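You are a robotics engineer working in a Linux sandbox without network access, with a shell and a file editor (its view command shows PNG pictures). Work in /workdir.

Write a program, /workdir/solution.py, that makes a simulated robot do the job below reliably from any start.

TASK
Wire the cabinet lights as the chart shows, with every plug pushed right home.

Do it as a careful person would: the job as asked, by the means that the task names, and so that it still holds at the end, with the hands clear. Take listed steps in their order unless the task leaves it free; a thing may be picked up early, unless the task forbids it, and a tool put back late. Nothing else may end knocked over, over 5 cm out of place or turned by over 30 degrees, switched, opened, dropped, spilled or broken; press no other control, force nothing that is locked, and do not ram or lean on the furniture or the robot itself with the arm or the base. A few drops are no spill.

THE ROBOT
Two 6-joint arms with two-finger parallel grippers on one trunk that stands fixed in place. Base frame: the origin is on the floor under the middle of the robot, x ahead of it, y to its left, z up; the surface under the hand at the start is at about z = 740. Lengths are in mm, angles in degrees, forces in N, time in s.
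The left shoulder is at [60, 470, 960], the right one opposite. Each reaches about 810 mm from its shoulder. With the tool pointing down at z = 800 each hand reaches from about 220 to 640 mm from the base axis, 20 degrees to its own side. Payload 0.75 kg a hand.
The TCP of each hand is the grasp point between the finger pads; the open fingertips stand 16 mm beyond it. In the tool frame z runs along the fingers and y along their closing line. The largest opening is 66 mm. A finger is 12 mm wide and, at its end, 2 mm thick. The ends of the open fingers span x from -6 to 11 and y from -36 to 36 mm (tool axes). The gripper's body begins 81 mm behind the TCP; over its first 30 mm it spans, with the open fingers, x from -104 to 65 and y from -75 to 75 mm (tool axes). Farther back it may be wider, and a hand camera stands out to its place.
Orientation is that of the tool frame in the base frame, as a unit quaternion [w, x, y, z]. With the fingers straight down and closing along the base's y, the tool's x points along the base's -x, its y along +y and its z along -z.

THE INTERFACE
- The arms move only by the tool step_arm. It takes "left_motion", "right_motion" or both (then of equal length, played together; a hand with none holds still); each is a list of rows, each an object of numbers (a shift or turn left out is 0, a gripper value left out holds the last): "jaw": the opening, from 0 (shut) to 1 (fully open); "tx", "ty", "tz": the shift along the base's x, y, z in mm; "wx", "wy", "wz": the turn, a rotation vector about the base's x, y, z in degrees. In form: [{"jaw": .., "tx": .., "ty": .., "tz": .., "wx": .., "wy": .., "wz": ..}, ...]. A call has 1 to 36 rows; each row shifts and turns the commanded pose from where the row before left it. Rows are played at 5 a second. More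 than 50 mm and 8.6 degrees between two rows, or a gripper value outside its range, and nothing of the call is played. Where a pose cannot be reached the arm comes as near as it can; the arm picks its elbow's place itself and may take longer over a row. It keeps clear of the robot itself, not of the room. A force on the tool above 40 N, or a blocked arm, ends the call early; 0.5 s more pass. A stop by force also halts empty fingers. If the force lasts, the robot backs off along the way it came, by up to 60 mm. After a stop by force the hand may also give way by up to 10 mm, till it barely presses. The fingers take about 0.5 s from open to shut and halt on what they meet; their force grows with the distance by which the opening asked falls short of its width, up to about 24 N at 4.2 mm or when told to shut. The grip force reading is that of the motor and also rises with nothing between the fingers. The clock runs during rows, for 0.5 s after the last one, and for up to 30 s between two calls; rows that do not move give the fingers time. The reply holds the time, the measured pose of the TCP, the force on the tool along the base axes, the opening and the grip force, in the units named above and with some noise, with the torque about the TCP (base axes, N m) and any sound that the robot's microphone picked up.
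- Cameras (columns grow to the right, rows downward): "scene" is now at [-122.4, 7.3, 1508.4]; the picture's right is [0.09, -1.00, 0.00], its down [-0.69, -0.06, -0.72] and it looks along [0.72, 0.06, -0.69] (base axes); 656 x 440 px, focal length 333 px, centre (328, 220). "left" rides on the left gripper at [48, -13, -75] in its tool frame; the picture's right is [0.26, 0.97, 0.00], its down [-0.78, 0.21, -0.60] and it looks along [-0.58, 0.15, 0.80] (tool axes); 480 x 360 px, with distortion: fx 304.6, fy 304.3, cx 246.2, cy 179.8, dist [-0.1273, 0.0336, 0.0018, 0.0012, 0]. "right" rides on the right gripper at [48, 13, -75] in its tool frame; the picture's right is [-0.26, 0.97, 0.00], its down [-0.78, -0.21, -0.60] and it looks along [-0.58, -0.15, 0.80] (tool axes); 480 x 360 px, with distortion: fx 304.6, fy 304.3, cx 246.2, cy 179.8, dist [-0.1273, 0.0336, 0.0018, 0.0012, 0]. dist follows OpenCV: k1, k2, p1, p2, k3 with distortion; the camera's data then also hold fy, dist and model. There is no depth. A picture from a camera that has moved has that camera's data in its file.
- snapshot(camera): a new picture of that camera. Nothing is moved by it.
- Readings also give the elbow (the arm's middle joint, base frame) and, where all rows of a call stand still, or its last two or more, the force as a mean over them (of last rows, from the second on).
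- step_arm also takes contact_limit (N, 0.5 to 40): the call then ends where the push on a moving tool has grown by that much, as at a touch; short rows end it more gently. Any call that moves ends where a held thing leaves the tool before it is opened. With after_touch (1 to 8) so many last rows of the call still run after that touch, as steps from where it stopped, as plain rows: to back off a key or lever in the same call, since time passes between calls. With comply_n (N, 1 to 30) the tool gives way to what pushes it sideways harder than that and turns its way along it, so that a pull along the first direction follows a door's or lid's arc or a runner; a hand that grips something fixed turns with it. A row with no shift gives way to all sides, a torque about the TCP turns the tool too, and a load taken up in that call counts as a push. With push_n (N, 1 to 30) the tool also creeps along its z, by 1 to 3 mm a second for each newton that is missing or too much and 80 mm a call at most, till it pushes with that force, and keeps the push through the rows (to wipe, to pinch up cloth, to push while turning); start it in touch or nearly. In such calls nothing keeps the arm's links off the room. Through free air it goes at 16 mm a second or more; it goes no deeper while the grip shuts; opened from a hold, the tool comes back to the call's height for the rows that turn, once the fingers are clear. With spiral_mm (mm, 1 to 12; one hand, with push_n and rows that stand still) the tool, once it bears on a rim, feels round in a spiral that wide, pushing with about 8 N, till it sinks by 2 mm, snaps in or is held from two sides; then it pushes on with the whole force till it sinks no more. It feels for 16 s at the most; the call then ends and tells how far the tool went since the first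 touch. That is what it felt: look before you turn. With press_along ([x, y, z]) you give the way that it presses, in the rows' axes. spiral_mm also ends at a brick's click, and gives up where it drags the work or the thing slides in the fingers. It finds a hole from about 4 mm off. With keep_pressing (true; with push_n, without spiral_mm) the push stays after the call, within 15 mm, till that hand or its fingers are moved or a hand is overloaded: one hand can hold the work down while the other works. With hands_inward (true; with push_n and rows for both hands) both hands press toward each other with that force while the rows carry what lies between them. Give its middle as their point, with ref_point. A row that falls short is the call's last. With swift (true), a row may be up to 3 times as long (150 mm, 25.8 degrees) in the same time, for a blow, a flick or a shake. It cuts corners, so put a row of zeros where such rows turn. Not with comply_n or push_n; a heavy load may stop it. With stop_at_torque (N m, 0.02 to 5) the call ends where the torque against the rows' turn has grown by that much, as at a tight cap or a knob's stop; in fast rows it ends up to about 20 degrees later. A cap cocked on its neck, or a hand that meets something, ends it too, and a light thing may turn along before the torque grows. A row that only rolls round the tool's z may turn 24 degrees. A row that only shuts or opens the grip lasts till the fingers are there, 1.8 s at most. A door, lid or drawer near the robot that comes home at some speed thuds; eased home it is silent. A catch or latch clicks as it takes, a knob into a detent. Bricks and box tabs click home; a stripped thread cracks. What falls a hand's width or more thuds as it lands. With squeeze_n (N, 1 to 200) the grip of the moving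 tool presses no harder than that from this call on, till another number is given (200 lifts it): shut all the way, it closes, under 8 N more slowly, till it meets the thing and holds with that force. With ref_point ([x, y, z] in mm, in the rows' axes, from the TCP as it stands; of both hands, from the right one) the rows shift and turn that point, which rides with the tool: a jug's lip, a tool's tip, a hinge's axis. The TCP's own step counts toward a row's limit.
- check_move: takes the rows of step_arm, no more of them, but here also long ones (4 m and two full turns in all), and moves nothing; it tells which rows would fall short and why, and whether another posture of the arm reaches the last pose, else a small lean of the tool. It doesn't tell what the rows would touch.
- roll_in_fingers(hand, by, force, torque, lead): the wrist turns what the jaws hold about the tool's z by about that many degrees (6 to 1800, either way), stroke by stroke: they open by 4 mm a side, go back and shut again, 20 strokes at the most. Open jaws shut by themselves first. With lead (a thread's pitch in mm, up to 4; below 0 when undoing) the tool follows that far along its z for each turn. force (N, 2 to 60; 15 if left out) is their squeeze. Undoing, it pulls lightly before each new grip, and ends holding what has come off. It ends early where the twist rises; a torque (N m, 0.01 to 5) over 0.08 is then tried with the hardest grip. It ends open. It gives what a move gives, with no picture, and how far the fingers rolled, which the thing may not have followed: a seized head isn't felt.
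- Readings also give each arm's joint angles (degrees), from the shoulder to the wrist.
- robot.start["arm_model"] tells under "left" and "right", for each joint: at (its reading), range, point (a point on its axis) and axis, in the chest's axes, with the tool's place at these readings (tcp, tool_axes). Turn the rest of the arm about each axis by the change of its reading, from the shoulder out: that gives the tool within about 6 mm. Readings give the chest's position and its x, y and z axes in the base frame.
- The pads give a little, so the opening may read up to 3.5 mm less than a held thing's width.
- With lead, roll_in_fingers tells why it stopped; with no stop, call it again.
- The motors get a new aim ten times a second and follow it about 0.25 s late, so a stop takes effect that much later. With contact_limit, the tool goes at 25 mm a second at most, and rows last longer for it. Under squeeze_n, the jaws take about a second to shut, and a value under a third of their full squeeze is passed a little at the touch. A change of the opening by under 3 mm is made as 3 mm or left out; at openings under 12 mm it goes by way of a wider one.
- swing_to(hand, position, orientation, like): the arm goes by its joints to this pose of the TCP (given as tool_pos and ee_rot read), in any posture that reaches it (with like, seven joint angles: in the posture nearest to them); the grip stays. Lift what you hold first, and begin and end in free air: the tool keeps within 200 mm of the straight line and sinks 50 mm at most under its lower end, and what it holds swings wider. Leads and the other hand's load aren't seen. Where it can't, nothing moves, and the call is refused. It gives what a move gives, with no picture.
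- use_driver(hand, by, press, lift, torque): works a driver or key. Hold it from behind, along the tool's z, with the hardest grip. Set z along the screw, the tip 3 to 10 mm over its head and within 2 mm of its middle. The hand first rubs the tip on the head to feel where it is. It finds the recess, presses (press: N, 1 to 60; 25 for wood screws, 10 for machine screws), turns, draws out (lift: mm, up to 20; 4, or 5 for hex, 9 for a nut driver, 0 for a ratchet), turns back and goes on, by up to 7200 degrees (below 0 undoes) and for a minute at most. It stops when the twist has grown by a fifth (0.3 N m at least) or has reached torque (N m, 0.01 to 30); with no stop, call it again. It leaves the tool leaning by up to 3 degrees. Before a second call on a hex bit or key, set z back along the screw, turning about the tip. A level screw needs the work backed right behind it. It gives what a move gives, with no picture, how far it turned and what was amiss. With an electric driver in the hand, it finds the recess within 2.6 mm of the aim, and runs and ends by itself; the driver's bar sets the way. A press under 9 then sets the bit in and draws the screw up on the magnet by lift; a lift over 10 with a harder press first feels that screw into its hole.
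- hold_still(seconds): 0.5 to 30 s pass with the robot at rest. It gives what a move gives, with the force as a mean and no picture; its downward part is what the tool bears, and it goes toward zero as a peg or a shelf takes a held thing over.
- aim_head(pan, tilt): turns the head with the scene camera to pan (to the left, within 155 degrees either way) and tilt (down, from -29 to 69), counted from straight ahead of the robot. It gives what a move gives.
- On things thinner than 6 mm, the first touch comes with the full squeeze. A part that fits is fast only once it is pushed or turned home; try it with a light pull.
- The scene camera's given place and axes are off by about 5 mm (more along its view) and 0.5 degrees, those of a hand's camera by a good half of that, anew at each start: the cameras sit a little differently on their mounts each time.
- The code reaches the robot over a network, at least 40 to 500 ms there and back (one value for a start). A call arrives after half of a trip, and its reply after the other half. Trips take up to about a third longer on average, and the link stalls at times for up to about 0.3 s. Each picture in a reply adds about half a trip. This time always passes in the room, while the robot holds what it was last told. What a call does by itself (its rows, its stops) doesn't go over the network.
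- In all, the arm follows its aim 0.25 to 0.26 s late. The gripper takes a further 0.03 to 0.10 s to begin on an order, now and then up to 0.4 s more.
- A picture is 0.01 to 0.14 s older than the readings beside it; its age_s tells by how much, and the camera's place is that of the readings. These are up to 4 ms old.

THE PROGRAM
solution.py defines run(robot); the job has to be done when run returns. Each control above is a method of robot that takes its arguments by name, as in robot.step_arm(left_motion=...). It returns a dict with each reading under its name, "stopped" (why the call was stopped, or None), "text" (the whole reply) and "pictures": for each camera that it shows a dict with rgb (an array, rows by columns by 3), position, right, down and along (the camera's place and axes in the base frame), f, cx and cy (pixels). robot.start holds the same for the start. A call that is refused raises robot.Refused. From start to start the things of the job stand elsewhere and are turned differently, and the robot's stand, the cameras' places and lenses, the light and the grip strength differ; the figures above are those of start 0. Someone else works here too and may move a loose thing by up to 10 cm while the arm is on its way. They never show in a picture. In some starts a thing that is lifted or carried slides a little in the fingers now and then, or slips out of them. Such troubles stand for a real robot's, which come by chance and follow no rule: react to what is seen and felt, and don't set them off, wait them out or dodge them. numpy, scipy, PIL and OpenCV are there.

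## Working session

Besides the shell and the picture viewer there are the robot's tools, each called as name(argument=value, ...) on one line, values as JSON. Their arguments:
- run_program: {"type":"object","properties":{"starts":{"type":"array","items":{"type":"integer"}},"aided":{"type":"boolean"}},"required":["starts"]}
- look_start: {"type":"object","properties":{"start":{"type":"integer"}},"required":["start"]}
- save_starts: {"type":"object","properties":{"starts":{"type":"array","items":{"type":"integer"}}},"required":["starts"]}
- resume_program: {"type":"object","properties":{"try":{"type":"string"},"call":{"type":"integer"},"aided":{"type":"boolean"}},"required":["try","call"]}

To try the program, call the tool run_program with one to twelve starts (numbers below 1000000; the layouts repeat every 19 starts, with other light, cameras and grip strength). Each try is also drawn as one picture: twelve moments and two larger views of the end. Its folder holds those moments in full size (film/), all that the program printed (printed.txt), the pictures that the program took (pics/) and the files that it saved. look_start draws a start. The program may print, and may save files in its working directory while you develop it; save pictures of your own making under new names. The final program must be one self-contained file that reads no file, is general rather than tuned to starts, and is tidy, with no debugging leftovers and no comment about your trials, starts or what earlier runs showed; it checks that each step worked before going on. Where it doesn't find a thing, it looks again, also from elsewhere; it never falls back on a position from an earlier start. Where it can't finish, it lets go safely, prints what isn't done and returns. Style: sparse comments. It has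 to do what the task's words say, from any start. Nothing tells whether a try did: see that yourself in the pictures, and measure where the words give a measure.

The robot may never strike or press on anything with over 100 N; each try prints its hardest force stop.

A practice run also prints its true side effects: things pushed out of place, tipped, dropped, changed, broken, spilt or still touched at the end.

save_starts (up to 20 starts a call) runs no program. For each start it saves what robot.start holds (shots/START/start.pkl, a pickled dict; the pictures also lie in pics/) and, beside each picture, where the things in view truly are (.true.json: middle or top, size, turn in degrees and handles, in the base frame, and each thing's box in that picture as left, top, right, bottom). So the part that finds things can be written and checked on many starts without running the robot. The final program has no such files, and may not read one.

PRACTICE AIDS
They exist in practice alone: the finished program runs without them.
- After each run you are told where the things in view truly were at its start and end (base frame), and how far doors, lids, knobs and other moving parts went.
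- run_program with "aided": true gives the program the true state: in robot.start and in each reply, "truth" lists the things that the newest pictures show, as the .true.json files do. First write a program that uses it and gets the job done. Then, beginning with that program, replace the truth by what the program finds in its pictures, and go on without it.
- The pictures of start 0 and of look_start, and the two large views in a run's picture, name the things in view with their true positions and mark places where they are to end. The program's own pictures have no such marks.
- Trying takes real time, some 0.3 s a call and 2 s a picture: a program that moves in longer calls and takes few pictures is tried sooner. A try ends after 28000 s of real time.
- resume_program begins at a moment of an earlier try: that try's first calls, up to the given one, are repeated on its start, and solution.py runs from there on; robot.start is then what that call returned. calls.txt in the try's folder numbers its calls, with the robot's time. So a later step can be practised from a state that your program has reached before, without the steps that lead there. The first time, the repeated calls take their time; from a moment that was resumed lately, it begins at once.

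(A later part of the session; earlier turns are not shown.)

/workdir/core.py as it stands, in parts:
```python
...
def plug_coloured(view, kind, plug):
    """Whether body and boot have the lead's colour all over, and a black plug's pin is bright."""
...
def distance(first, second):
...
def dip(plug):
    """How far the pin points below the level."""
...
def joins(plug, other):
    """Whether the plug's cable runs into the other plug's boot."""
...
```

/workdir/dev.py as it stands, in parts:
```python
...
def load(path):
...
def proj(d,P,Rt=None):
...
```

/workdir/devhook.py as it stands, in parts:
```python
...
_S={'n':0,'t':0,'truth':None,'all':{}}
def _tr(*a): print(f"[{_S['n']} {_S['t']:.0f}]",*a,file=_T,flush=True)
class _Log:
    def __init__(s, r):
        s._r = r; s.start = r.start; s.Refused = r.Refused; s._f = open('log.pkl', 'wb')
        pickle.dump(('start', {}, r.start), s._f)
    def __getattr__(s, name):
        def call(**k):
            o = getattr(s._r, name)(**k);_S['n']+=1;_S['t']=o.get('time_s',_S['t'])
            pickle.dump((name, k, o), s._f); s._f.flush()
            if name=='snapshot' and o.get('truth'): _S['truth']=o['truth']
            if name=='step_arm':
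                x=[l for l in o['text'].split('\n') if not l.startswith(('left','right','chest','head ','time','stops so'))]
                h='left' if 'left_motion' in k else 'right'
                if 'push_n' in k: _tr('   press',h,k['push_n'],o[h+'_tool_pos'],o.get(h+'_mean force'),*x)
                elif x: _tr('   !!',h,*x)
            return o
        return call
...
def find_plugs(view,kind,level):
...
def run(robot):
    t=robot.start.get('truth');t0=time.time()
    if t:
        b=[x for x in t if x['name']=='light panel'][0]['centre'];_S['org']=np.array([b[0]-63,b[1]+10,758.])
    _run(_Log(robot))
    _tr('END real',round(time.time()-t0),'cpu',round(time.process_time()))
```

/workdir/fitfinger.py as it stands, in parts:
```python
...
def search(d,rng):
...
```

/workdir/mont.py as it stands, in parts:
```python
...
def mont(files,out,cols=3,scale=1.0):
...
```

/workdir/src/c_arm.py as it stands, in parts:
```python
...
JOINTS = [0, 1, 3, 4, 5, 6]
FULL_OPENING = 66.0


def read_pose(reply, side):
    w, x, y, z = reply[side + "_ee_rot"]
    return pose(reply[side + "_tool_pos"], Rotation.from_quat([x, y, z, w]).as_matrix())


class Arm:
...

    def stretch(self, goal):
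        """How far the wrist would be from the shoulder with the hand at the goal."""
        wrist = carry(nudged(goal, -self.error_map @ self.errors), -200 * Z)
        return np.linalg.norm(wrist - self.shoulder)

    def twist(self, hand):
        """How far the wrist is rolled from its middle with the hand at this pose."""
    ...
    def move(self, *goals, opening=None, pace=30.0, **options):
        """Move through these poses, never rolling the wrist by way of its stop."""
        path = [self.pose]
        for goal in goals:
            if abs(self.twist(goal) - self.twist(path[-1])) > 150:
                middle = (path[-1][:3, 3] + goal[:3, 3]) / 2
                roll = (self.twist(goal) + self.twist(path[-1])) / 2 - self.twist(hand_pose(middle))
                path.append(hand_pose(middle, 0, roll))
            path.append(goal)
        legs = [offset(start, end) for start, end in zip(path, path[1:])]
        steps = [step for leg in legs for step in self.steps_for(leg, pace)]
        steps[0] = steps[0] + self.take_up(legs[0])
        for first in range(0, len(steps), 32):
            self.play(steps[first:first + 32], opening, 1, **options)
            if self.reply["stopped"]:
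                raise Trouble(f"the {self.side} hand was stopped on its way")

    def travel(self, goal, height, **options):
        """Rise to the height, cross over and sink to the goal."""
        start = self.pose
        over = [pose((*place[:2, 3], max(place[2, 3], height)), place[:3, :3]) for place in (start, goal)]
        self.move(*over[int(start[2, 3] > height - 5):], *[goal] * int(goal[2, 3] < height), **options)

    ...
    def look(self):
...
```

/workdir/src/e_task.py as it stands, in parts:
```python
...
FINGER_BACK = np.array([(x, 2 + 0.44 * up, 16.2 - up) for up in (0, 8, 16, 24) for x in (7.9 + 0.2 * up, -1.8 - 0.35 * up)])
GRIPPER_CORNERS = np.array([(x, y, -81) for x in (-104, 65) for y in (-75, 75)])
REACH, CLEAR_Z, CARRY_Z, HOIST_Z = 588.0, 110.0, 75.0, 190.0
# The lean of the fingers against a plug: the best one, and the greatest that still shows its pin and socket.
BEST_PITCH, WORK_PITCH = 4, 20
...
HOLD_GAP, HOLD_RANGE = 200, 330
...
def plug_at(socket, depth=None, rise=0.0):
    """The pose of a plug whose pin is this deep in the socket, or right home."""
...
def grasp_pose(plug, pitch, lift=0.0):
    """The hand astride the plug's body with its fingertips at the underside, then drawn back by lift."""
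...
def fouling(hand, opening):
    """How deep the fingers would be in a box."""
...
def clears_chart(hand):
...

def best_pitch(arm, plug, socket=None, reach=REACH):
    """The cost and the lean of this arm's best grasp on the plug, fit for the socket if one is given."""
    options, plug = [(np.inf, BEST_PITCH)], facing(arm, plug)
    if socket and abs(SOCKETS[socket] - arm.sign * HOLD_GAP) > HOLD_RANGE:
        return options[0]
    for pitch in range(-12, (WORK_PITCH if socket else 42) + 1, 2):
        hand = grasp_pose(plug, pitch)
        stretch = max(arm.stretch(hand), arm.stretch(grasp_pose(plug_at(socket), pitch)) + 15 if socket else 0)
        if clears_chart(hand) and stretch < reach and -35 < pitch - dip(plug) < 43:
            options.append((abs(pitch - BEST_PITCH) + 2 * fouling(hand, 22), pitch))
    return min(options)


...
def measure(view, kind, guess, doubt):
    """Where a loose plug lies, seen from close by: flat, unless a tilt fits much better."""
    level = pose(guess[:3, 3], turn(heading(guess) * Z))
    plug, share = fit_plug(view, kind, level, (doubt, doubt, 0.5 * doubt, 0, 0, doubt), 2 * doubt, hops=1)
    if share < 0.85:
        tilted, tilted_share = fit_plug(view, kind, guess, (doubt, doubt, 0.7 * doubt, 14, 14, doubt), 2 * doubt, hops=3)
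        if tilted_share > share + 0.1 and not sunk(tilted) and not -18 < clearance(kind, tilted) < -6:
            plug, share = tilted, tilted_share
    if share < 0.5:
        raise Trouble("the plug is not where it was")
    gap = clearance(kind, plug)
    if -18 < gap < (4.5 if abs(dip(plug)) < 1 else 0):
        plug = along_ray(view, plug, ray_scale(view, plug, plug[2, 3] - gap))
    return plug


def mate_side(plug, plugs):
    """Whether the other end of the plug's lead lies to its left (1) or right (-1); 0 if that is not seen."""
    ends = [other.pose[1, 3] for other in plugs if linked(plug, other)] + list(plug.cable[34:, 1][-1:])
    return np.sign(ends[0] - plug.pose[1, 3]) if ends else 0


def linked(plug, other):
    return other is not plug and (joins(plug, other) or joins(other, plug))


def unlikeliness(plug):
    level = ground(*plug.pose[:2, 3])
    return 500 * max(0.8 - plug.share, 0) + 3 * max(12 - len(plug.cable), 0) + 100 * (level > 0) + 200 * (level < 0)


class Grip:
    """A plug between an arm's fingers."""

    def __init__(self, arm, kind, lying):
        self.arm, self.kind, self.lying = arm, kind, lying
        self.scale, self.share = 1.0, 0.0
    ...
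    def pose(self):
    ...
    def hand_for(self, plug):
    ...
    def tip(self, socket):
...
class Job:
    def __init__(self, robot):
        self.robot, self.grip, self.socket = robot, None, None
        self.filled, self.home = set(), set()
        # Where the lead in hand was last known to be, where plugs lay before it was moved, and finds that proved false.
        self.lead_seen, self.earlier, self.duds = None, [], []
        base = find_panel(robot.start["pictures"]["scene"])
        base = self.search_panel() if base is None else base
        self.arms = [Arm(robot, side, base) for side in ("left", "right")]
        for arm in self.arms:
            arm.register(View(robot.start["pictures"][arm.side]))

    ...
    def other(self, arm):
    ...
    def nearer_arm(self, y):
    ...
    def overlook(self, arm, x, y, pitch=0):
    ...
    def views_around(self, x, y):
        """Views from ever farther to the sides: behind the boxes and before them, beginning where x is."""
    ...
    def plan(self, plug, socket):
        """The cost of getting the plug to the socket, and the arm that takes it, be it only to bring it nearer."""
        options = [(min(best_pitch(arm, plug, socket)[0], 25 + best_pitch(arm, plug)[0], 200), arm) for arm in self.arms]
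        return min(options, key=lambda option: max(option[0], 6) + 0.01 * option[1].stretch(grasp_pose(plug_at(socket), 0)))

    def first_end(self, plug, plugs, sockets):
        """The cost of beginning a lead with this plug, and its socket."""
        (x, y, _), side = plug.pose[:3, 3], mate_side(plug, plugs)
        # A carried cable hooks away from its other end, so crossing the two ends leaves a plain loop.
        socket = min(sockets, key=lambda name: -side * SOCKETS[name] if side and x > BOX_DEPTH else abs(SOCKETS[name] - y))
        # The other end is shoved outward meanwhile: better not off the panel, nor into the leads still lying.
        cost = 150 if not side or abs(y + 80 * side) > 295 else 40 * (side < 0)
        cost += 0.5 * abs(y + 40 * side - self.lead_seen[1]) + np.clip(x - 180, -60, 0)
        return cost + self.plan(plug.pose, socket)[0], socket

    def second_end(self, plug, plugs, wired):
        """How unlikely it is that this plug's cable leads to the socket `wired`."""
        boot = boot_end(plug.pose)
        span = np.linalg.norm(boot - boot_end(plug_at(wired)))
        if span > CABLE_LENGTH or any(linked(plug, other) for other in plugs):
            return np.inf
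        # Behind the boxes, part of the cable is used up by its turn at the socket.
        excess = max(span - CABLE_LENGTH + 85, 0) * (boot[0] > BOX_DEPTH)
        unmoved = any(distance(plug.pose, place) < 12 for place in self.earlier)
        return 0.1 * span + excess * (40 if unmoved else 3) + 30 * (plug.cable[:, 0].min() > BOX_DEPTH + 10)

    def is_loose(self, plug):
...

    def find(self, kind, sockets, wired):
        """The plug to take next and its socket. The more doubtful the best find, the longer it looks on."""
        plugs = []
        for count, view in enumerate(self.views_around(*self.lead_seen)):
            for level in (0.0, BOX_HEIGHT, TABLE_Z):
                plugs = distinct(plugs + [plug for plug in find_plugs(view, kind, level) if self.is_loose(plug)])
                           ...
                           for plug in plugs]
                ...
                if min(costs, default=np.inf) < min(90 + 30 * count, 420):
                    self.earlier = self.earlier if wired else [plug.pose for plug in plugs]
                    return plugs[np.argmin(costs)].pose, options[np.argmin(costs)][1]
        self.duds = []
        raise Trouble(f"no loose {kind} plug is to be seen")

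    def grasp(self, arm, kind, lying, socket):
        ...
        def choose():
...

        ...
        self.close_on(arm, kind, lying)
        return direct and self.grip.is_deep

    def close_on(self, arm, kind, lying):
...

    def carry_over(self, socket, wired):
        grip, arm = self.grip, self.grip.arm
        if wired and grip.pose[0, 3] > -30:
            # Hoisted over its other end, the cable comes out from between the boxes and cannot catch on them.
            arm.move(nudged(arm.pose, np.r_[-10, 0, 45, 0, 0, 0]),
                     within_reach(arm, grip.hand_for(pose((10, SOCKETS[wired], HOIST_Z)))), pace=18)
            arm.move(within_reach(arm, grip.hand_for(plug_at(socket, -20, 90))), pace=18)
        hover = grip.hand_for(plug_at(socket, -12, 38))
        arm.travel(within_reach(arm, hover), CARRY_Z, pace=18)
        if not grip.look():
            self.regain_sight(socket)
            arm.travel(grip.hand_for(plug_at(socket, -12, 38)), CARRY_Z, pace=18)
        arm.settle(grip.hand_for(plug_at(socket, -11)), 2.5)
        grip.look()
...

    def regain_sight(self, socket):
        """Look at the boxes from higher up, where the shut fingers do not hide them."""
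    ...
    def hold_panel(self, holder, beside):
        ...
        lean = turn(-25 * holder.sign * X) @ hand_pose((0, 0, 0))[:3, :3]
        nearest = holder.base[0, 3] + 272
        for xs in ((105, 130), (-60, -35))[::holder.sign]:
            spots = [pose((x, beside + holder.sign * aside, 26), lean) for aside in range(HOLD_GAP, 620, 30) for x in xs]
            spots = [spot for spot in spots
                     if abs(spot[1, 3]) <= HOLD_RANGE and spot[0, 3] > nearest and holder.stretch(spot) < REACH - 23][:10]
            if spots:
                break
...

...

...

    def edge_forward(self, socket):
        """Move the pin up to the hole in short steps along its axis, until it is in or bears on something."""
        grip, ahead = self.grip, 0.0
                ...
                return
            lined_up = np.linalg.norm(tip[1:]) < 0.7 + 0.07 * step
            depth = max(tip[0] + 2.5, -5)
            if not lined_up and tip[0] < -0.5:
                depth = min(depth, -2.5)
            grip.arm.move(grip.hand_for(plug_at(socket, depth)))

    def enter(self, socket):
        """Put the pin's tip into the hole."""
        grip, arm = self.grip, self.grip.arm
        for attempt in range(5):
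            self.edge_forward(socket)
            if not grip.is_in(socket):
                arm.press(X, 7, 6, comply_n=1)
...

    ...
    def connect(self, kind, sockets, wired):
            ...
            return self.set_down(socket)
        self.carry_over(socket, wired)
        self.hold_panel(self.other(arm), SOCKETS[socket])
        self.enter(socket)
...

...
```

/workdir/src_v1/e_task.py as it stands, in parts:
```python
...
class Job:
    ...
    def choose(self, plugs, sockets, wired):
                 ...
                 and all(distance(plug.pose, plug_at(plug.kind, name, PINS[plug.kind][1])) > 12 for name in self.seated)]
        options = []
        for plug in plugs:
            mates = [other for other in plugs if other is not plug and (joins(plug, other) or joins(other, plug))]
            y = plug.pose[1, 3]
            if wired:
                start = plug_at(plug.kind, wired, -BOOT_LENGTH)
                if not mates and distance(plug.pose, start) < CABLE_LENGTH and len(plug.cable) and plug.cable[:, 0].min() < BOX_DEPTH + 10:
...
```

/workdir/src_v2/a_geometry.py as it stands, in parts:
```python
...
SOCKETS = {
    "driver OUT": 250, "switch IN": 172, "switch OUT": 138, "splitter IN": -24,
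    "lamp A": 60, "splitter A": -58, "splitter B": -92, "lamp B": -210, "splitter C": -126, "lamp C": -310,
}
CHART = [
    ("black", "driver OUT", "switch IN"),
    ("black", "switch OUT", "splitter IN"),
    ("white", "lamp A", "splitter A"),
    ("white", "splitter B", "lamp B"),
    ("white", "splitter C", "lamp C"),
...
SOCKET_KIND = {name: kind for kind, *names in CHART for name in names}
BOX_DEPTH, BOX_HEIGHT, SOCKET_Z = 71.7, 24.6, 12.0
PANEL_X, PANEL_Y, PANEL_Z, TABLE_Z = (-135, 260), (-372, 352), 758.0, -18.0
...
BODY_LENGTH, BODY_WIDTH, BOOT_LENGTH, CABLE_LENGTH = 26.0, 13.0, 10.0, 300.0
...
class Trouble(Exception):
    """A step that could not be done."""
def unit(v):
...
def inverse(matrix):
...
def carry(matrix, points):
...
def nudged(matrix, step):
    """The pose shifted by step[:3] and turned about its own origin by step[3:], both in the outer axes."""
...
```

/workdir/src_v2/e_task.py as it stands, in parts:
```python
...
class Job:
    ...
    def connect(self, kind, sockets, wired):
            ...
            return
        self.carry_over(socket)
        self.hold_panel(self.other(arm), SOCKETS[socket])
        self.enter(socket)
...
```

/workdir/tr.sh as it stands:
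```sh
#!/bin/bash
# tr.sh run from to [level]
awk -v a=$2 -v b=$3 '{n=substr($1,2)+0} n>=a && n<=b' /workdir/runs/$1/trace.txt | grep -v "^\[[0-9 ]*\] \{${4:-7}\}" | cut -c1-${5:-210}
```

```bash
cd /workdir && python - <<'E'
import re
for l in open('runs/013_start3/printed.txt').read().split('\n')[:25]:
    m=re.match(r'(\S+) (\S+) (.*)',l);rows=re.search(r'short: row ([\d, ]+)',l)
    if rows:
        r=[int(a) for a in rows.group(1).replace(' ','').split(',') if a]
        ok=[330-5*(k-2) for k in range(2,34) if k not in r]
        print(m.group(1),m.group(2),'ok x',(max(ok),min(ok)) if ok else None,re.search(r'\(row \d+: ([^;]*)',l).group(1))
    else: print(l[:60])
E
ls runs/013_start3/pics; python - <<'E'
import cv2,glob
from mont import mont
fs=sorted(glob.glob('/workdir/runs/013_start3/pics/*left.png'))
mont([cv2.imread(f) for f in fs[1:4]],'/workdir/v/a.png',3);print(fs)
E
```

```text
300 -12 ok x (330, 200) the arm would meet the robot's body
300 0 ok x (330, 210) the arm would meet the robot's body
300 10 ok x (330, 220) the arm would meet the robot's body
300 20 ok x (330, 270) the arm would meet the robot's body
300 30 ok x (330, 280) the arm would meet the robot's body
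150 -12 ok x (330, 200) the arm would meet the robot's body
150 0 ok x (330, 210) the arm would meet the robot's body
150 10 ok x (330, 220) the arm would meet the robot's body
150 20 ok x (330, 270) the arm would meet the robot's body
150 30 ok x (330, 280) the arm would meet the robot's body
50 -12 ok x (330, 200) the arm would meet the robot's body
50 0 ok x (330, 210) the arm would meet the robot's body
50 10 ok x (330, 220) the arm would meet the robot's body
50 20 ok x (330, 270) the arm would meet the robot's body
50 30 ok x (330, 280) the arm would meet the robot's body
-30 -12 ok x (330, 200) the arm would meet the robot's body
-30 0 ok x (330, 210) the arm would meet the robot's body
-30 10 ok x (330, 220) the arm would meet the robot's body
-30 20 ok x (330, 270) the arm would meet the robot's body
-30 30 ok x (330, 280) the arm would meet the robot's body
-90 -12 ok x (260, 200) joint 2 at its end (1 is at the shoulder)
-90 0 ok x (305, 210) joint 2 at its end (1 is at the shoulder)
-90 10 ok x (330, 220) the arm would meet the robot's body
-90 20 ok x (330, 270) the arm would meet the robot's body
-90 30 ok x (330, 280) the arm would meet the robot's body
000_left.json
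000_left.png
000_right.json
000_right.png
000_scene.json
000_scene.png
037_left.json
037_left.png
039_left.json
039_left.png
041_left.json
041_left.png
045_left.json
045_left.png
046_scene.json
046_scene.png
050_scene.json
050_scene.png
052_scene.json
052_scene.png
054_scene.json
054_scene.png
056_scene.json
056_scene.png
061_scene.json
061_scene.png
['/workdir/runs/013_start3/pics/000_left.png', '/workdir/runs/013_start3/pics/037_left.png', '/workdir/runs/013_start3/pics/039_left.png', '/workdir/runs/013_start3/pics/041_left.png', '/workdir/runs/013_start3/pics/045_left.png']
```

View /workdir/v/a.png

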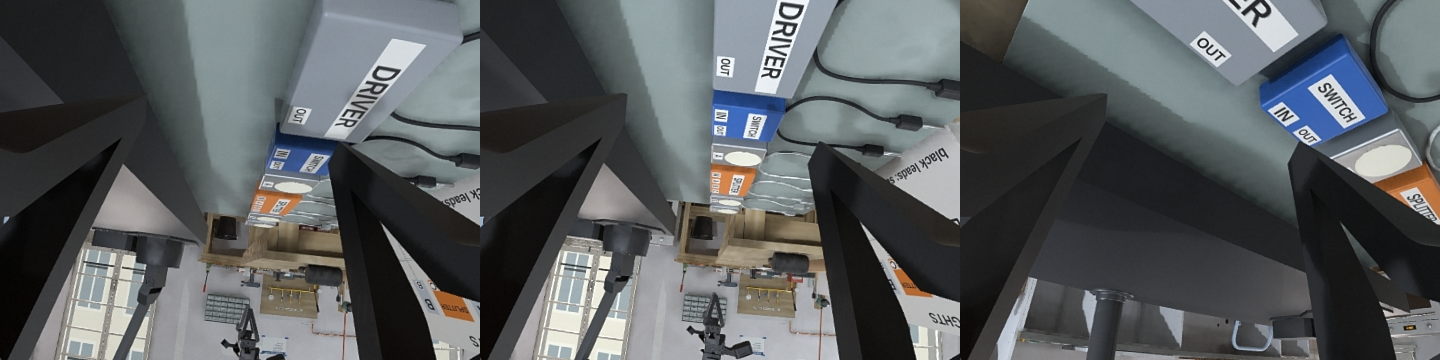

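```bash
cd /workdir && python - <<'E'
import cv2,numpy as np
from dev import load,proj
from mont import mont
s=load('runs/013_start3/pics/000_scene.png');print(s['position'])
ims=[]
for f in ('039','041'):
    d=load(f'runs/013_start3/pics/{f}_left.png')
    im=cv2.resize((255*(d['rgb'][:,:,::-1]/255.)**0.5).astype(np.uint8),None,fx=1.5,fy=1.5,interpolation=cv2.INTER_CUBIC)
    for z,c in ((790,(0,0,255)),(820,(0,255,0)),(850,(255,0,0)),(880,(0,255,255))):
        e=s['position'];x=e[0]+(150-e[0])*(e[2]-z)/(e[2]-880);print(x,z)
        for u in proj(d,np.array([(x,y,z) for y in range(-500,300,20)])): cv2.circle(im,tuple((1.5*u).astype(int)),2,c,-1)
    for u in proj(d,np.array([(155,y,758) for y in range(-400,320,20)])): cv2.circle(im,tuple((1.5*u).astype(int)),2,(255,255,255),-1)
    ims.append(im)
mont(ims,'v/a.png',2)
E
```

```text
[-1.2540e+02  1.4000e+00  1.5029e+03]
189.79129876384647 790
176.52753250923095 820
163.2637662546155 850
149.99999999999997 880
189.79129876384647 790
176.52753250923095 820
163.2637662546155 850
149.99999999999997 880
```

View /workdir/v/a.png

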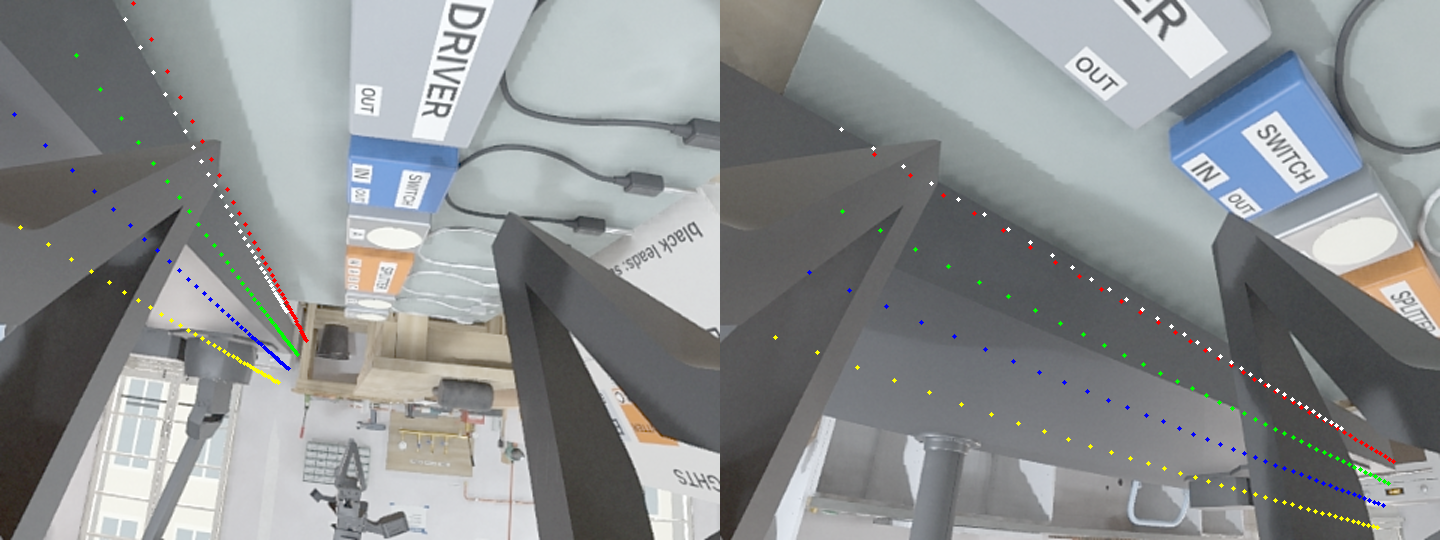

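```bash
cd /workdir && ./tr.sh 012_start41 634 684 7 190 | grep -v settle | cut -c1-175; python vw.py 012_start41:634,660,665,700
```

```text
[637 1131]     look True 0.74 held [ 0.4 -0.3 14.7] tip [  -9.2 -124.8   53.6] h-0 d-4 | err [-2.1  0.2 -1.1] true d-1
[640 1135]     look True 0.65 held [ 0.4 -0.2 14.9] tip [ -10.7 -123.6   11.4] h0 d-0 | err [-1.7  0.4 -0.7] true d3
[640 1135] carry_over done
[644 1145]    press left 20 [393.4, 40.7, 768.6] [2.39, 2.25, 15.3]
[644 1145] hold_panel done
[645 1145]     look True 0.69 held [ 0.3 -0.2 15.1] tip [  -9.8 -122.1   11.7] h0 d-0 | err [-1.8 -0.2 -0.3] true d3
[647 1148]     look True 0.75 held [ 0.3 -0.2 15.2] tip [  -6.8 -127.3   10.1] h-0 d0 | err [-1.8  0.9 -0.8] true d3
[649 1150]     look True 0.64 held [ 0.3 -0.2 15. ] tip [  -4.  -124.7   13. ] h0 d-0 | err [-2.   0.1 -1. ] true d3
[651 1152]     look True 0.76 held [ 0.3 -0.2 15. ] tip [  -1.2 -124.1   12.4] h0 d-0 | err [-2.2 -0.1 -0.7] true d3
[653 1154]     look True 0.67 held [ 0.3 -0.2 14.9] tip [  -2.5 -127.2   10.9] h-0 d0 | err [-1.5 -0.  -1.1] true d3
[655 1156]     look True 0.68 held [ 0.3 -0.2 14.9] tip [  -4.  -128.7   10.9] h0 d0 | err [-2.   0.2 -1. ] true d4
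[657 1158]     look True 0.68 held [ 0.3 -0.1 14.8] tip [  -2.9 -125.8   12.8] h0 d-0 | err [-1.9  0.  -0.3] true d3
[659 1160]     look True 0.78 held [ 0.4 -0.1 14.8] tip [   0.3 -124.8   12.2] h-0 d-0 | err [-1.7  0.3 -0.9] true d3
[661 1163]     look True 0.80 held [ 0.3 -0.2 14.8] tip [   1.2 -126.4   12.7] h0 d0 | err [-1.8  0.5 -0.3] true d4
[663 1165]     look True 0.72 held [ 0.3 -0.2 14.8] tip [   1.2 -126.2   12.8] h-0 d0 | err [-1.8 -0.2 -1.1] true d4
[664 1168]    press right 7 [270.5, -163.9, 786.6] [-11.43, -7.46, 4.96]
[665 1168]     look True 0.68 held [ 0.3 -0.1 14.8] tip [   1.1 -126.    12.8] h-0 d0 | err [-1.9  0.1 -1. ] true d4
[665 1168]   TOUCH scale 0.990 [   0.7 -125.9   13.8]
[669 1173]     look True 0.72 held [ 1.  -0.  13.9] tip [  -7.6 -126.6   12.1] h0 d-0 | err [-2.6  0.2  0.1] true d3
[671 1175]     look True 0.70 held [ 0.9 -0.  13.8] tip [  -4.4 -127.4   13.6] h-1 d0 | err [-2.4  0.8  0.6] true d3
[673 1177]     look True 0.68 held [ 0.9  0.  13.7] tip [  -2.4 -125.7   12.1] h-0 d-0 | err [-2.4  0.4  1. ] true d3
[675 1179]     look True 0.73 held [ 0.9 -0.  13.7] tip [  -0.9 -125.9   11.6] h0 d-0 | err [-2.9 -0.   0.6] true d3
[677 1181]     look True 0.72 held [ 0.9 -0.  13.8] tip [  -0.3 -125.8   11.6] h0 d0 | err [-2.3  0.2  0.7] true d3
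[679 1183]     look True 0.74 held [ 0.9 -0.  13.8] tip [  -0.3 -125.6   11.7] h-0 d0 | err [-2.3  0.5  0.7] true d4
[680 1186]    press right 7 [269.4, -163.4, 784.3] [-11.7, -7.14, 3.91]
[681 1186]     look True 0.78 held [ 0.9 -0.1 13.9] tip [  -0.3 -125.4   11.4] h-0 d1 | err [-2.3  0.7  0.7] true d4
[681 1186]   TOUCH scale 0.999 [   0.2 -125.5   10.5]
[682 1204]    press right 10 [272.9, -159.0, 783.8] [-13.7, -1.73, 1.24] the right tool went since the first touch: [3.1, 4.5, -0.6]
[683 1204]     look True 0.71 held [ 1.8 -0.4 17. ] tip [   1.5 -122.1    4.6] h-1 d7 | err [-1.3  0.1 -2.4] true d16Traceback (most recent call last):
  File "/workdir/vw.py", line 37, in <module>
    n,tag,kind,(g,P,sh),v=max(W,key=lambda w:w[3][2])
                          ~~~^^^^^^^^^^^^^^^^^^^^^^^^
ValueError: max() iterable argument is empty
```

```bash
cd /workdir && cat > ins.py <<'E'
import re,sys,numpy as np
num=lambda s:np.array(s.split(),float)
for run in sys.argv[1:]:
    st=None
    for l in open(f'runs/{run}/trace.txt'):
        if 'FIND' in l: kind='black' if "'black'" in l else 'white';sock=l.split(' d')[-1].split(' ',1)[1].strip()
        if 'hold_panel done' in l: st=dict(t=float(l.split()[1][:-1]),touch=0,first=None,sp=0,n=l.split()[0])
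        if st is None: continue
        m=re.search(r'look \w+ (\S+) held.*tip \[(.*?)\] h(\S+) d(\S+) \| err \[(.*?)\] true d(\S+)',l)
        if m and st['first'] is None and num(m[2])[0]>-2.6:
            e=num(m[5]);dd=float(m[6])-float(m[4]);arm=(33 if kind=='black' else 25)
            st['first']=f"tipz err {e[2]+arm*np.sin(np.radians(dd)):+.1f} x {e[0]:+.1f} y {e[1]:+.1f} dip {dd:+.0f} sh {m[1]}"
        st['touch']+='TOUCH' in l;st['sp']+='first touch' in l
        if 'enter done' in l or 'TROUBLE' in l:
            print(run[4:],st['n'],kind[0],f'{sock:11}',st['first'],'touch',st['touch'],'spiral',st['sp'],'%.0fs'%(float(l.split()[1][:-1])-st['t']),'FAIL'*('TROUBLE' in l));st=None
E
python ins.py 012_start{38,41,42,44,47,52,55} | sort -k3,3 -s | cut -c6-
```

```text
38 [32 b switch IN   tipz err -0.4 x -0.2 y -0.4 dip -1 sh 0.87 touch 0 spiral 0 8s 
38 [79 b OUT         tipz err +0.0 x -1.2 y -0.7 dip -1 sh 0.68 touch 1 spiral 1 13s 
38 [127 b splitter IN tipz err +0.1 x -0.1 y -0.9 dip +0 sh 0.84 touch 0 spiral 0 15s 
38 [177 b switch OUT  tipz err -0.8 x +0.1 y -1.0 dip -1 sh 0.68 touch 0 spiral 0 9s 
41 [32 b switch IN   tipz err +0.0 x -0.4 y -0.0 dip +0 sh 0.82 touch 0 spiral 0 13s 
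41 [83 b OUT         tipz err -0.3 x -0.1 y +0.3 dip +0 sh 0.74 touch 0 spiral 0 23s 
41 [168 b splitter IN tipz err +0.0 x -0.8 y -0.9 dip +0 sh 0.90 touch 0 spiral 0 25s 
41 [226 b switch OUT  tipz err -0.5 x -0.9 y -1.1 dip -1 sh 0.70 touch 0 spiral 0 20s 
42 [32 b switch IN   tipz err -0.6 x +0.4 y -0.7 dip +0 sh 0.77 touch 1 spiral 1 15s 
42 [78 b OUT         tipz err -0.1 x -1.0 y -0.2 dip +0 sh 0.90 touch 0 spiral 0 8s 
42 [122 b switch OUT  tipz err -2.3 x -0.0 y -0.8 dip -1 sh 0.32 touch 0 spiral 0 40s FAIL
42 [191 b splitter IN tipz err +0.5 x -0.2 y -1.0 dip +1 sh 0.89 touch 0 spiral 0 10s 
42 [238 b switch OUT  tipz err -0.1 x -1.8 y -1.2 dip -1 sh 0.71 touch 0 spiral 0 10s 
44 [32 b switch IN   tipz err -0.8 x +0.5 y +0.5 dip +0 sh 0.87 touch 0 spiral 0 7s 
44 [73 b OUT         tipz err -0.2 x +0.6 y +0.6 dip -1 sh 0.92 touch 0 spiral 0 13s 
44 [131 b switch OUT  tipz err -0.1 x -0.4 y -0.2 dip -1 sh 0.70 touch 2 spiral 2 33s 
44 [192 b splitter IN tipz err +0.1 x -1.7 y -0.7 dip -2 sh 0.92 touch 0 spiral 0 19s 
47 [28 b switch IN   tipz err -0.4 x -0.4 y -0.5 dip -1 sh 0.87 touch 1 spiral 1 13s 
47 [76 b OUT         tipz err -1.0 x -0.5 y -0.9 dip -1 sh 0.89 touch 1 spiral 1 12s 
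47 [129 b splitter IN tipz err +0.1 x -0.1 y -0.6 dip +0 sh 0.90 touch 0 spiral 0 9s 
47 [173 b switch OUT  tipz err -0.7 x -0.1 y -1.2 dip +0 sh 0.72 touch 0 spiral 0 9s 
52 [52 b OUT         tipz err +0.0 x -1.7 y -0.6 dip +0 sh 0.83 touch 0 spiral 0 14s 
52 [159 b switch IN   tipz err -0.5 x -1.5 y -0.9 dip +0 sh 0.69 touch 0 spiral 0 13s 
52 [201 b switch OUT  tipz err -1.2 x -1.1 y -0.9 dip +0 sh 0.69 touch 0 spiral 0 15s 
55 [42 b OUT         tipz err -0.1 x -0.5 y -0.2 dip +0 sh 0.87 touch 0 spiral 0 17s 
55 [129 b switch IN   tipz err -0.5 x -0.2 y -1.0 dip +0 sh 0.66 touch 0 spiral 0 14s 
55 [176 b switch OUT  tipz err -1.0 x -0.5 y -1.4 dip -1 sh 0.72 touch 0 spiral 0 20s 
55 [228 b splitter IN tipz err -0.2 x -0.5 y -1.0 dip +0 sh 0.87 touch 0 spiral 0 11s 
38 [221 w splitter A  tipz err -1.0 x +0.7 y -0.8 dip -2 sh 0.60 touch 0 spiral 0 9s 
38 [269 w lamp A      tipz err -0.8 x -1.9 y -1.5 dip -3 sh 0.68 touch 0 spiral 0 9s 
38 [349 w splitter B  tipz err +1.0 x -1.8 y -0.6 dip +1 sh 0.79 touch 1 spiral 0 27s 
38 [414 w lamp B      tipz err +0.4 x -1.3 y -0.9 dip -1 sh 0.65 touch 1 spiral 1 25s 
38 [499 w lamp C      tipz err -0.2 x -1.5 y -0.6 dip +0 sh 0.71 touch 0 spiral 0 14s 
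38 [602 w splitter C  tipz err -0.3 x -2.7 y -0.5 dip +0 sh 0.82 touch 0 spiral 0 10s 
41 [280 w lamp A      tipz err -1.3 x -1.0 y -0.7 dip -2 sh 0.64 touch 1 spiral 0 51s 
41 [362 w splitter A  tipz err -1.5 x -0.3 y -0.6 dip -2 sh 0.85 touch 2 spiral 1 54s 
41 [438 w splitter B  tipz err -3.4 x -0.8 y -0.8 dip -5 sh 0.49 touch 1 spiral 1 38s 
41 [516 w lamp B      tipz err +0.9 x -1.1 y -0.2 dip +3 sh 0.79 touch 1 spiral 1 30s 
41 [576 w lamp C      tipz err -2.7 x +0.2 y -0.5 dip +0 sh 0.75 touch 0 spiral 0 15s 
41 [644 w splitter C  tipz err +0.6 x -2.2 y -0.1 dip +3 sh 0.76 touch 4 spiral 3 137s 
42 [281 w lamp A      tipz err +0.3 x -1.8 y -1.2 dip +0 sh 0.83 touch 1 spiral 1 14s 
42 [329 w splitter A  tipz err -0.8 x -0.0 y -1.4 dip +0 sh 0.83 touch 0 spiral 0 21s 
42 [384 w splitter B  tipz err +0.6 x -2.2 y -1.2 dip +0 sh 0.82 touch 2 spiral 1 73s 
42 [545 w lamp B      tipz err -0.1 x +0.2 y -1.5 dip +0 sh 0.62 touch 0 spiral 0 11s 
42 [594 w splitter C  tipz err -0.6 x +0.2 y -0.3 dip -1 sh 0.74 touch 0 spiral 0 13s 
42 [642 w lamp C      tipz err -1.3 x +0.9 y -1.2 dip -2 sh 0.77 touch 0 spiral 0 16s 
47 [239 w lamp A      tipz err -1.0 x +0.1 y -0.4 dip -1 sh 0.77 touch 0 spiral 0 8s 
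47 [287 w splitter A  tipz err -0.3 x -1.2 y -1.1 dip -1 sh 0.77 touch 1 spiral 0 31s 
47 [367 w splitter B  tipz err +0.9 x -0.7 y -0.5 dip +3 sh 0.89 touch 0 spiral 0 9s 
47 [417 w lamp B      tipz err -0.7 x +0.0 y -1.2 dip +0 sh 0.78 touch 0 spiral 0 11s 
47 [475 w lamp C      tipz err +0.6 x -0.0 y -1.0 dip +3 sh 0.69 touch 1 spiral 1 20s 
47 [552 w splitter C  tipz err -0.2 x -0.7 y -0.2 dip +0 sh 0.88 touch 0 spiral 0 7s 
55 [274 w lamp A      tipz err -1.5 x +0.3 y -0.6 dip -2 sh 0.76 touch 0 spiral 0 19s 
55 [323 w splitter A  tipz err -1.4 x +0.2 y -1.3 dip -3 sh 0.53 touch 0 spiral 0 14s 
55 [389 w splitter B  tipz err -0.2 x -1.7 y -1.4 dip -2 sh 0.80 touch 1 spiral 1 19s 
```

```bash
cd /workdir && cp -r src src_v3 && python - <<'E'
import re
def sub(path,pairs):
    s=open(path).read()
    for a,b in pairs:
        assert s.count(a)==1,(path,a,s.count(a))
        s=s.replace(a,b)
    open(path,'w').write(s)
sub('src/c_arm.py',[
('''FULL_OPENING = 66.0
''','''FULL_OPENING = 66.0
GRIPPER_CORNERS = np.array([(x, y, -81) for x in (-104, 65) for y in (-75, 75)])
# The wrist's distance from the shoulder: what is planned with, and what is never passed.
REACH, FULL_REACH = 588.0, 600.0
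# The robot's own trunk in the base frame, with a margin.
TRUNK_FRONT, TRUNK_TOP = 190.0, 845.0
'''),
('''    def stretch(self, goal):
        """How far the wrist would be from the shoulder with the hand at the goal."""
        wrist = carry(nudged(goal, -self.error_map @ self.errors), -200 * Z)
        return np.linalg.norm(wrist - self.shoulder)
''','''    def as_read(self, hand):
        return nudged(hand, -self.error_map @ self.errors)

    def stretch(self, hand):
        """How far the wrist would be from the shoulder with the hand at this pose."""
        return np.linalg.norm(carry(self.as_read(hand), -200 * Z) - self.shoulder)

    def within_reach(self, hand, reach=REACH - 8):
        inward = unit(self.shoulder - carry(self.as_read(hand), -200 * Z))
        return nudged(hand, np.r_[max(self.stretch(hand) - reach, 0) * inward, 0, 0, 0])

    def clears_trunk(self, hand):
        x, _, z = carry(inverse(self.base) @ self.as_read(hand), GRIPPER_CORNERS).T
        return ((x > TRUNK_FRONT) | (z > TRUNK_TOP)).all()
'''),
('''            path.append(goal)
''','''            path.append(self.within_reach(goal, FULL_REACH))
'''),
('''            if self.reply["stopped"]:
                raise Trouble(f"the {self.side} hand was stopped on its way")
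''','''            if self.reply["stopped"] or "out of reach" in self.reply["text"]:
                raise Trouble(f"the {self.side} hand was stopped on its way")
'''),
('''        over = [pose((*place[:2, 3], max(place[2, 3], height)), place[:3, :3]) for place in (start, goal)]
''','''        over = [self.within_reach(pose((*place[:2, 3], max(place[2, 3], height)), place[:3, :3]), REACH + 4)
                for place in (start, goal)]
'''),
])
s=open('src/e_task.py').read()
s=re.sub(r'within_reach\((arm|holder), ',r'\1.within_reach(',s)
open('src/e_task.py','w').write(s)
sub('src/e_task.py',[
('''GRIPPER_CORNERS = np.array([(x, y, -81) for x in (-104, 65) for y in (-75, 75)])
REACH, CLEAR_Z, CARRY_Z, HOIST_Z = 588.0, 110.0, 75.0, 190.0
''','''CLEAR_Z, CARRY_Z, HOIST_Z = 110.0, 75.0, 190.0
'''),
('''def arm.within_reach(goal):
    while arm.stretch(goal) > REACH - 8:
        goal = nudged(goal, np.r_[5 * unit(arm.shoulder - carry(goal, -200 * Z)), 0, 0, 0])
    return goal


''',''),
('''        hand = grasp_pose(plug, pitch)
        stretch = max(arm.stretch(hand), arm.stretch(grasp_pose(plug_at(socket), pitch)) + 15 if socket else 0)
        if clears_chart(hand) and stretch < reach and -35 < pitch - dip(plug) < 43:
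            options.append((abs(pitch - BEST_PITCH) + 2 * fouling(hand, 22), pitch))
''','''        hand = grasp_pose(plug, pitch)
        fits = not socket or serves(arm, socket, inverse(grasp_pose(pose(), pitch)), reach - 15)
        if fits and arm.stretch(hand) < reach and clears_chart(hand) and arm.clears_trunk(hand) and -35 < pitch - dip(plug) < 43:
            options.append((abs(pitch - BEST_PITCH) + 2 * fouling(hand, 22), pitch))
'''),
('''def best_pitch(arm''','''def serves(arm, socket, held, reach):
    """Whether the arm can push a plug into the socket, given the plug's pose in the hand."""
    first, last = (plug_at(socket, depth) @ inverse(held) for depth in (-12, None))
    return arm.clears_trunk(first) and arm.stretch(last) < reach


def best_pitch(arm'''),
('''    if share < 0.5:
        raise Trouble("the plug is not where it was")
''','''    if share < (0.33 if plug_coloured(view, kind, plug) else 0.5):
        raise Trouble("the plug is not where it was")
'''),
('''    ends = [other.pose[1, 3] for other in plugs if linked(plug, other)] + list(plug.cable[34:, 1][-1:])
    return np.sign(ends[0] - plug.pose[1, 3]) if ends else 0


def linked(plug, other):
    return other is not plug and (joins(plug, other) or joins(other, plug))
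''','''    ends = [other.pose[1, 3] for other in plugs if linked(plug, other)]
    if len(plug.cable) > 34 and not crosses_row(plug):
        ends.append(plug.cable[-1, 1])
    return np.sign(ends[0] - plug.pose[1, 3]) if ends else 0


def crosses_row(plug):
    return plug.cable[:, 0].min() < BOX_DEPTH - 20


def linked(plug, other):
    """Whether one cable is seen to join the two plugs behind the boxes."""
    return other is not plug and any(joins(a, b) and not crosses_row(a) for a, b in ((plug, other), (other, plug)))


def same_place(plug, other):
    return distance(plug, other) < 12 and plug[:3, 0] @ other[:3, 0] > 0.94
'''),
('''        # Where the lead in hand was last known to be, where plugs lay before it was moved, and finds that proved false.
        self.lead_seen, self.earlier, self.duds = None, [], []
''','''        # Where the lead in hand was last known to be, where the other leads' plugs lie, and finds that proved false.
        self.lead_seen, self.strangers, self.duds = None, [], []
'''),
('''        options = [(min(best_pitch(arm, plug, socket)[0], 25 + best_pitch(arm, plug)[0], 200), arm) for arm in self.arms]
        return min(options, key=lambda option: max(option[0], 6) + 0.01 * option[1].stretch(grasp_pose(plug_at(socket), 0)))
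''','''        options = []
        for arm in self.arms:
            detour = 25 if best_pitch(arm, plug_at(socket), socket)[0] < np.inf else 65
            options.append((min(best_pitch(arm, plug, socket)[0], detour + best_pitch(arm, plug)[0], 200), arm))
        return min(options, key=lambda option: max(option[0], 6) + 0.01 * option[1].stretch(grasp_pose(plug_at(socket), 0)))
'''),
('''        # A carried cable hooks away from its other end, so crossing the two ends leaves a plain loop.
        socket = min(sockets, key=lambda name: -side * SOCKETS[name] if side and x > BOX_DEPTH else abs(SOCKETS[name] - y))
        # The other end is shoved outward meanwhile: better not off the panel, nor into the leads still lying.
        cost = 150 if not side or abs(y + 80 * side) > 295 else 40 * (side < 0)
        cost += 0.5 * abs(y + 40 * side - self.lead_seen[1]) + np.clip(x - 180, -60, 0)
        return cost + self.plan(plug.pose, socket)[0], socket
''','''        # The loop lies flat if the two ends do not cross, and the first one is best led away from the other.
        socket = min(sockets, key=lambda name: side * SOCKETS[name] if side else abs(SOCKETS[name] - y))
        cost = np.clip(side * (SOCKETS[socket] - y) + 20, 0, 60) if side else 150
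        cost += 0.7 * max(abs(y + 40 * side - self.lead_seen[1]) - 20, 0) + np.clip(x - 180, -60, 0)
        return cost + 0.5 * self.plan(plug.pose, socket)[0], socket
'''),
('''        if span > CABLE_LENGTH or any(linked(plug, other) for other in plugs):
            return np.inf
        # Behind the boxes, part of the cable is used up by its turn at the socket.
        excess = max(span - CABLE_LENGTH + 85, 0) * (boot[0] > BOX_DEPTH)
        unmoved = any(distance(plug.pose, place) < 12 for place in self.earlier)
        return 0.1 * span + excess * (40 if unmoved else 3) + 30 * (plug.cable[:, 0].min() > BOX_DEPTH + 10)
''','''        if span > CABLE_LENGTH or any(same_place(plug.pose, place) for place in self.strangers):
            return np.inf
        # Behind the boxes, part of the cable is used up by its turn at the socket.
        excess = max(span - CABLE_LENGTH + 65, 0) * (boot[0] > BOX_DEPTH)
        return 0.1 * span + 3 * excess + 120 * (not crosses_row(plug)) + 300 * any(linked(plug, other) for other in plugs)
'''),
('''        plugs = []
        for count, view in enumerate(self.views_around(*self.lead_seen)):
''','''        plugs = [] if wired else self.neighbours(kind)
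        for count, view in enumerate(self.views_around(*self.lead_seen)):
'''),
('''                    self.earlier = self.earlier if wired else [plug.pose for plug in plugs]
                    return plugs[np.argmin(costs)].pose, options[np.argmin(costs)][1]
''','''                    chosen = plugs[np.argmin(costs)]
                    if not wired:
                        self.strangers = [plug.pose for plug in plugs if plug is not chosen and not linked(plug, chosen)]
                    return chosen.pose, options[np.argmin(costs)][1]
'''),
('''    def find(self, kind, sockets, wired):
''','''    def neighbours(self, kind):
        """The plugs of this colour to the right of the next lead, which are not to be mistaken for its ends."""
        y = self.lead_seen[1] - 110
        if sum(SOCKET_KIND[name] == kind for name in SOCKETS.keys() - self.filled) <= 2 or y < PANEL_Y[0]:
            return []
        return [plug for plug in find_plugs(self.overlook(self.nearer_arm(y), 50, y), kind, 0.0) if self.is_loose(plug)]

    def find(self, kind, sockets, wired):
'''),
('''        return direct and self.grip.is_deep
''','''        return direct and self.grip.is_deep and serves(arm, socket, self.grip.held, FULL_REACH - 5)
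'''),
('''    def carry_over(self, socket, wired):
        grip, arm = self.grip, self.grip.arm
        if wired and grip.pose[0, 3] > -30:
            # Hoisted over its other end, the cable comes out from between the boxes and cannot catch on them.
            arm.move(nudged(arm.pose, np.r_[-10, 0, 45, 0, 0, 0]),
                     arm.within_reach(grip.hand_for(pose((10, SOCKETS[wired], HOIST_Z)))), pace=18)
            arm.move(arm.within_reach(grip.hand_for(plug_at(socket, -20, 90))), pace=18)
        hover = grip.hand_for(plug_at(socket, -12, 38))
        arm.travel(arm.within_reach(hover), CARRY_Z, pace=18)
        if not grip.look():
            self.regain_sight(socket)
            arm.travel(grip.hand_for(plug_at(socket, -12, 38)), CARRY_Z, pace=18)
''','''    def route(self, socket, partner):
        """Places for the held plug on its way over the boxes, such that its cable comes to lie flat before them."""
        (x, y, _), goal, other = self.grip.pose[:3, 3], SOCKETS[socket], SOCKETS[partner]
        if partner in self.filled:
            # Hoisting draws the cable out from between the boxes; coming in low from behind rolls the loop out ahead.
            return [(30, 0.6 * other + 0.4 * goal, HOIST_Z), (135 - 0.5 * abs(goal - other), goal, 55), (20, goal, 46)]
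        # Passing on the outside of its own cable leaves that hooked toward the other socket, without a twist.
        side = np.sign(goal - other)
        outside = side * max(side * y + 60, side * goal)
        return [(max(x - 40, BOX_DEPTH), outside, CARRY_Z), (10, outside, CARRY_Z)]

    def carry_over(self, socket):
        grip, arm = self.grip, self.grip.arm
        hover = plug_at(socket, -12, 34)
        if grip.pose[0, 3] > -30:
            places = [grip.hand_for(pose(place)) for place in self.route(socket, PARTNER[socket])]
            lifted = nudged(arm.pose, np.r_[-10, 0, 45, 0, 0, 0])
            arm.move(*[arm.within_reach(hand, REACH + 4) for hand in [lifted] + places], grip.hand_for(hover), pace=18)
        else:
            arm.travel(grip.hand_for(hover), CARRY_Z, pace=18)
        if not grip.look():
            self.regain_sight(socket)
            arm.travel(grip.hand_for(hover), CARRY_Z, pace=18)
'''),
('''        nearest = holder.base[0, 3] + 272
''',''),
('''                     if abs(spot[1, 3]) <= HOLD_RANGE and spot[0, 3] > nearest and holder.stretch(spot) < REACH - 23][:10]
''','''                     if abs(spot[1, 3]) <= HOLD_RANGE and holder.clears_trunk(spot) and holder.stretch(spot) < REACH - 23][:10]
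'''),
('''    def edge_forward(self, socket):
''','''    def edge_forward(self, socket, rise):
'''),
('''            lined_up = np.linalg.norm(tip[1:]) < 0.7 + 0.07 * step
''','''            lined_up = np.hypot(tip[1], tip[2] - rise) < 0.7 + 0.07 * step
'''),
('''            grip.arm.move(grip.hand_for(plug_at(socket, depth)))
''','''            grip.arm.move(grip.hand_for(plug_at(socket, depth, rise)))
'''),
('''        """Put the pin's tip into the hole."""
        grip, arm = self.grip, self.grip.arm
        for attempt in range(5):
            self.edge_forward(socket)
''','''        """Put the pin's tip into the hole. Its height is seen least well, so that is varied after a miss."""
        grip, arm = self.grip, self.grip.arm
        for attempt, rise in enumerate((0, 1, -1, 2, 0)):
            self.edge_forward(socket, rise)
'''),
('''        self.carry_over(socket, wired)
''','''        self.carry_over(socket)
'''),
])
sub('src/a_geometry.py',[('''BOX_DEPTH, BOX''','''PARTNER = {name: other for _, *names in CHART for name, other in (names, names[::-1])}
BOX_DEPTH, BOX''')])
sub('devhook.py',[
('''                x=[l for l in o['text'].split('\\n') if not l.startswith(('left','right','chest','head ','time','stops so'))]
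''','''                x=[l for l in o['text'].split('\\n') if not l.startswith(('left_','right_','left joints','right joints','chest','head ','time','stops so'))]
'''),
('''_S['truth']=o['truth']
''','''_S['truth']=o['truth'];_org(o['truth'])
'''),
('''    if t:
        b=[x for x in t if x['name']=='light panel'][0]['centre'];_S['org']=np.array([b[0]-63,b[1]+10,758.])
''','''    if t: _org(t)
'''),
('''class _Log:''','''def _org(t):
    for x in t:
        if x['name']=='light panel': b=x['centre'];_S['org']=np.array([b[0]-63,b[1]+10,758.])
class _Log:'''),
])
E
./build.sh devhook.py && cat smoke.py && python smoke.py plan
```

```text
# loose replay of an old log: only there to shake out Python errors and to tabulate the planner
import sys,time,numpy as np
from dev import readlog
import core
from core import *
class Loose:
    class Refused(Exception): pass
    def __init__(s,run): s.L=readlog(run);s.start=s.L[0][2];s.i=0;s.last=s.start
    def step_arm(s,**k):
        rows=k.get('left_motion') or k['right_motion'];assert 1<=len(rows)<=36
        for r in rows: assert np.linalg.norm([r.get(a,0) for a in('tx','ty','tz')])<=50 and np.linalg.norm([r.get(a,0) for a in('wx','wy','wz')])<=8.6,r
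        if s.L[s.i+1][0]=='step_arm': s.i+=1;s.last=s.L[s.i][2]
        return s.last
    def snapshot(s,camera):
        while True:
            s.i+=1
            if s.i>=len(s.L)-2: raise SystemExit('log used up')
            if s.L[s.i][0]=='snapshot' and camera in s.L[s.i][2]['pictures']: return s.L[s.i][2]
    def aim_head(s,**k): return s.last
if sys.argv[1]=='plan':
    R=Loose('009_start17');job=Job(R)
    for org in ((290,-30),(290,70),(340,120),(380,-17),(390,20),(390,70),(385,141),(390,170)):
        for a in job.arms: a.rebase(pose((-org[0],-org[1],-758)))
        out=[];t=time.time()
        for y,so in ((320,'switch IN'),(95,'switch OUT'),(175,'splitter IN'),(-50,'lamp A'),(30,'splitter A'),(-195,'splitter B'),(-115,'lamp B'),(-340,'splitter C'),(-260,'lamp C')):
            c,a=job.plan(pose((212,y,6.5)),so);c2,a2=job.plan(pose((165,y,6.5)),so);out.append(f'{y}:{a.side[0]}{c:.0f}/{a2.side[0]}{c2:.0f}')
        print(org,*out,'%.3fs'%((time.time()-t)/18))
else:
    for n in ('find','grasp','carry_over','hold_panel','enter','push_home','secure','set_down','let_go'):
        def w(f,n=n):
            def g(s,*a):
                t=time.time();r=f(s,*a);print(n,s.robot.i,'%.1fs'%(time.time()-t),end='; ',flush=True);return r
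            return g
        setattr(Job,n,w(getattr(Job,n)))
    run(Loose(sys.argv[1]))
(290, -30) 320:l0/l0 95:l2/l0 175:l0/l0 -50:r0/r0 30:r45/r8 -195:r0/r0 -115:r0/r0 -340:r0/r0 -260:r0/r0 0.014s
(290, 70) 320:l0/l0 95:l0/l0 175:l0/l0 -50:l39/l2 30:l0/l0 -195:r0/r0 -115:r6/r0 -340:r0/r0 -260:r0/r0 0.014s
(340, 120) 320:l0/l0 95:l0/l0 175:l0/l0 -50:l14/l0 30:l0/l0 -195:r12/r0 -115:l99/r49 -340:r0/r0 -260:r0/r0 0.015s
(380, -17) 320:l0/l0 95:l47/l10 175:l10/l10 -50:r51/r12 30:r200/l93 -195:r0/r0 -115:r10/r0 -340:r0/r0 -260:r0/r0 0.014s
(390, 20) 320:l0/l0 95:l16/l4 175:l2/l0 -50:l200/r91 30:l59/l45 -195:r6/r0 -115:r47/r8 -340:r0/r0 -260:r0/r0 0.014s
(390, 70) 320:l0/l0 95:l8/l0 175:l0/l0 -50:l200/l55 30:l45/l8 -195:r14/r2 -115:r61/r45 -340:r0/r0 -260:r4/r0 0.013s
(385, 141) 320:l0/l0 95:l0/l0 175:l0/l0 -50:l45/l8 30:l6/l0 -195:r55/r16 -115:r200/l91 -340:r2/r0 -260:r14/r2 0.013s
(390, 170) 320:l0/l0 95:l0/l0 175:l0/l0 -50:l16/l4 30:l2/l0 -195:l200/r93 -115:l97/l83 -340:r14/r14 -260:r47/r10 0.013s
```

```bash
cd /workdir && timeout 500 python smoke.py 012_start47 2>&1 | tail -c 900; nproc; df -h . | tail -1; du -sh runs
```

```text
log used up
2
/dev/vda        252G  5.0G   77G   7% /
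3.3G	runs
```

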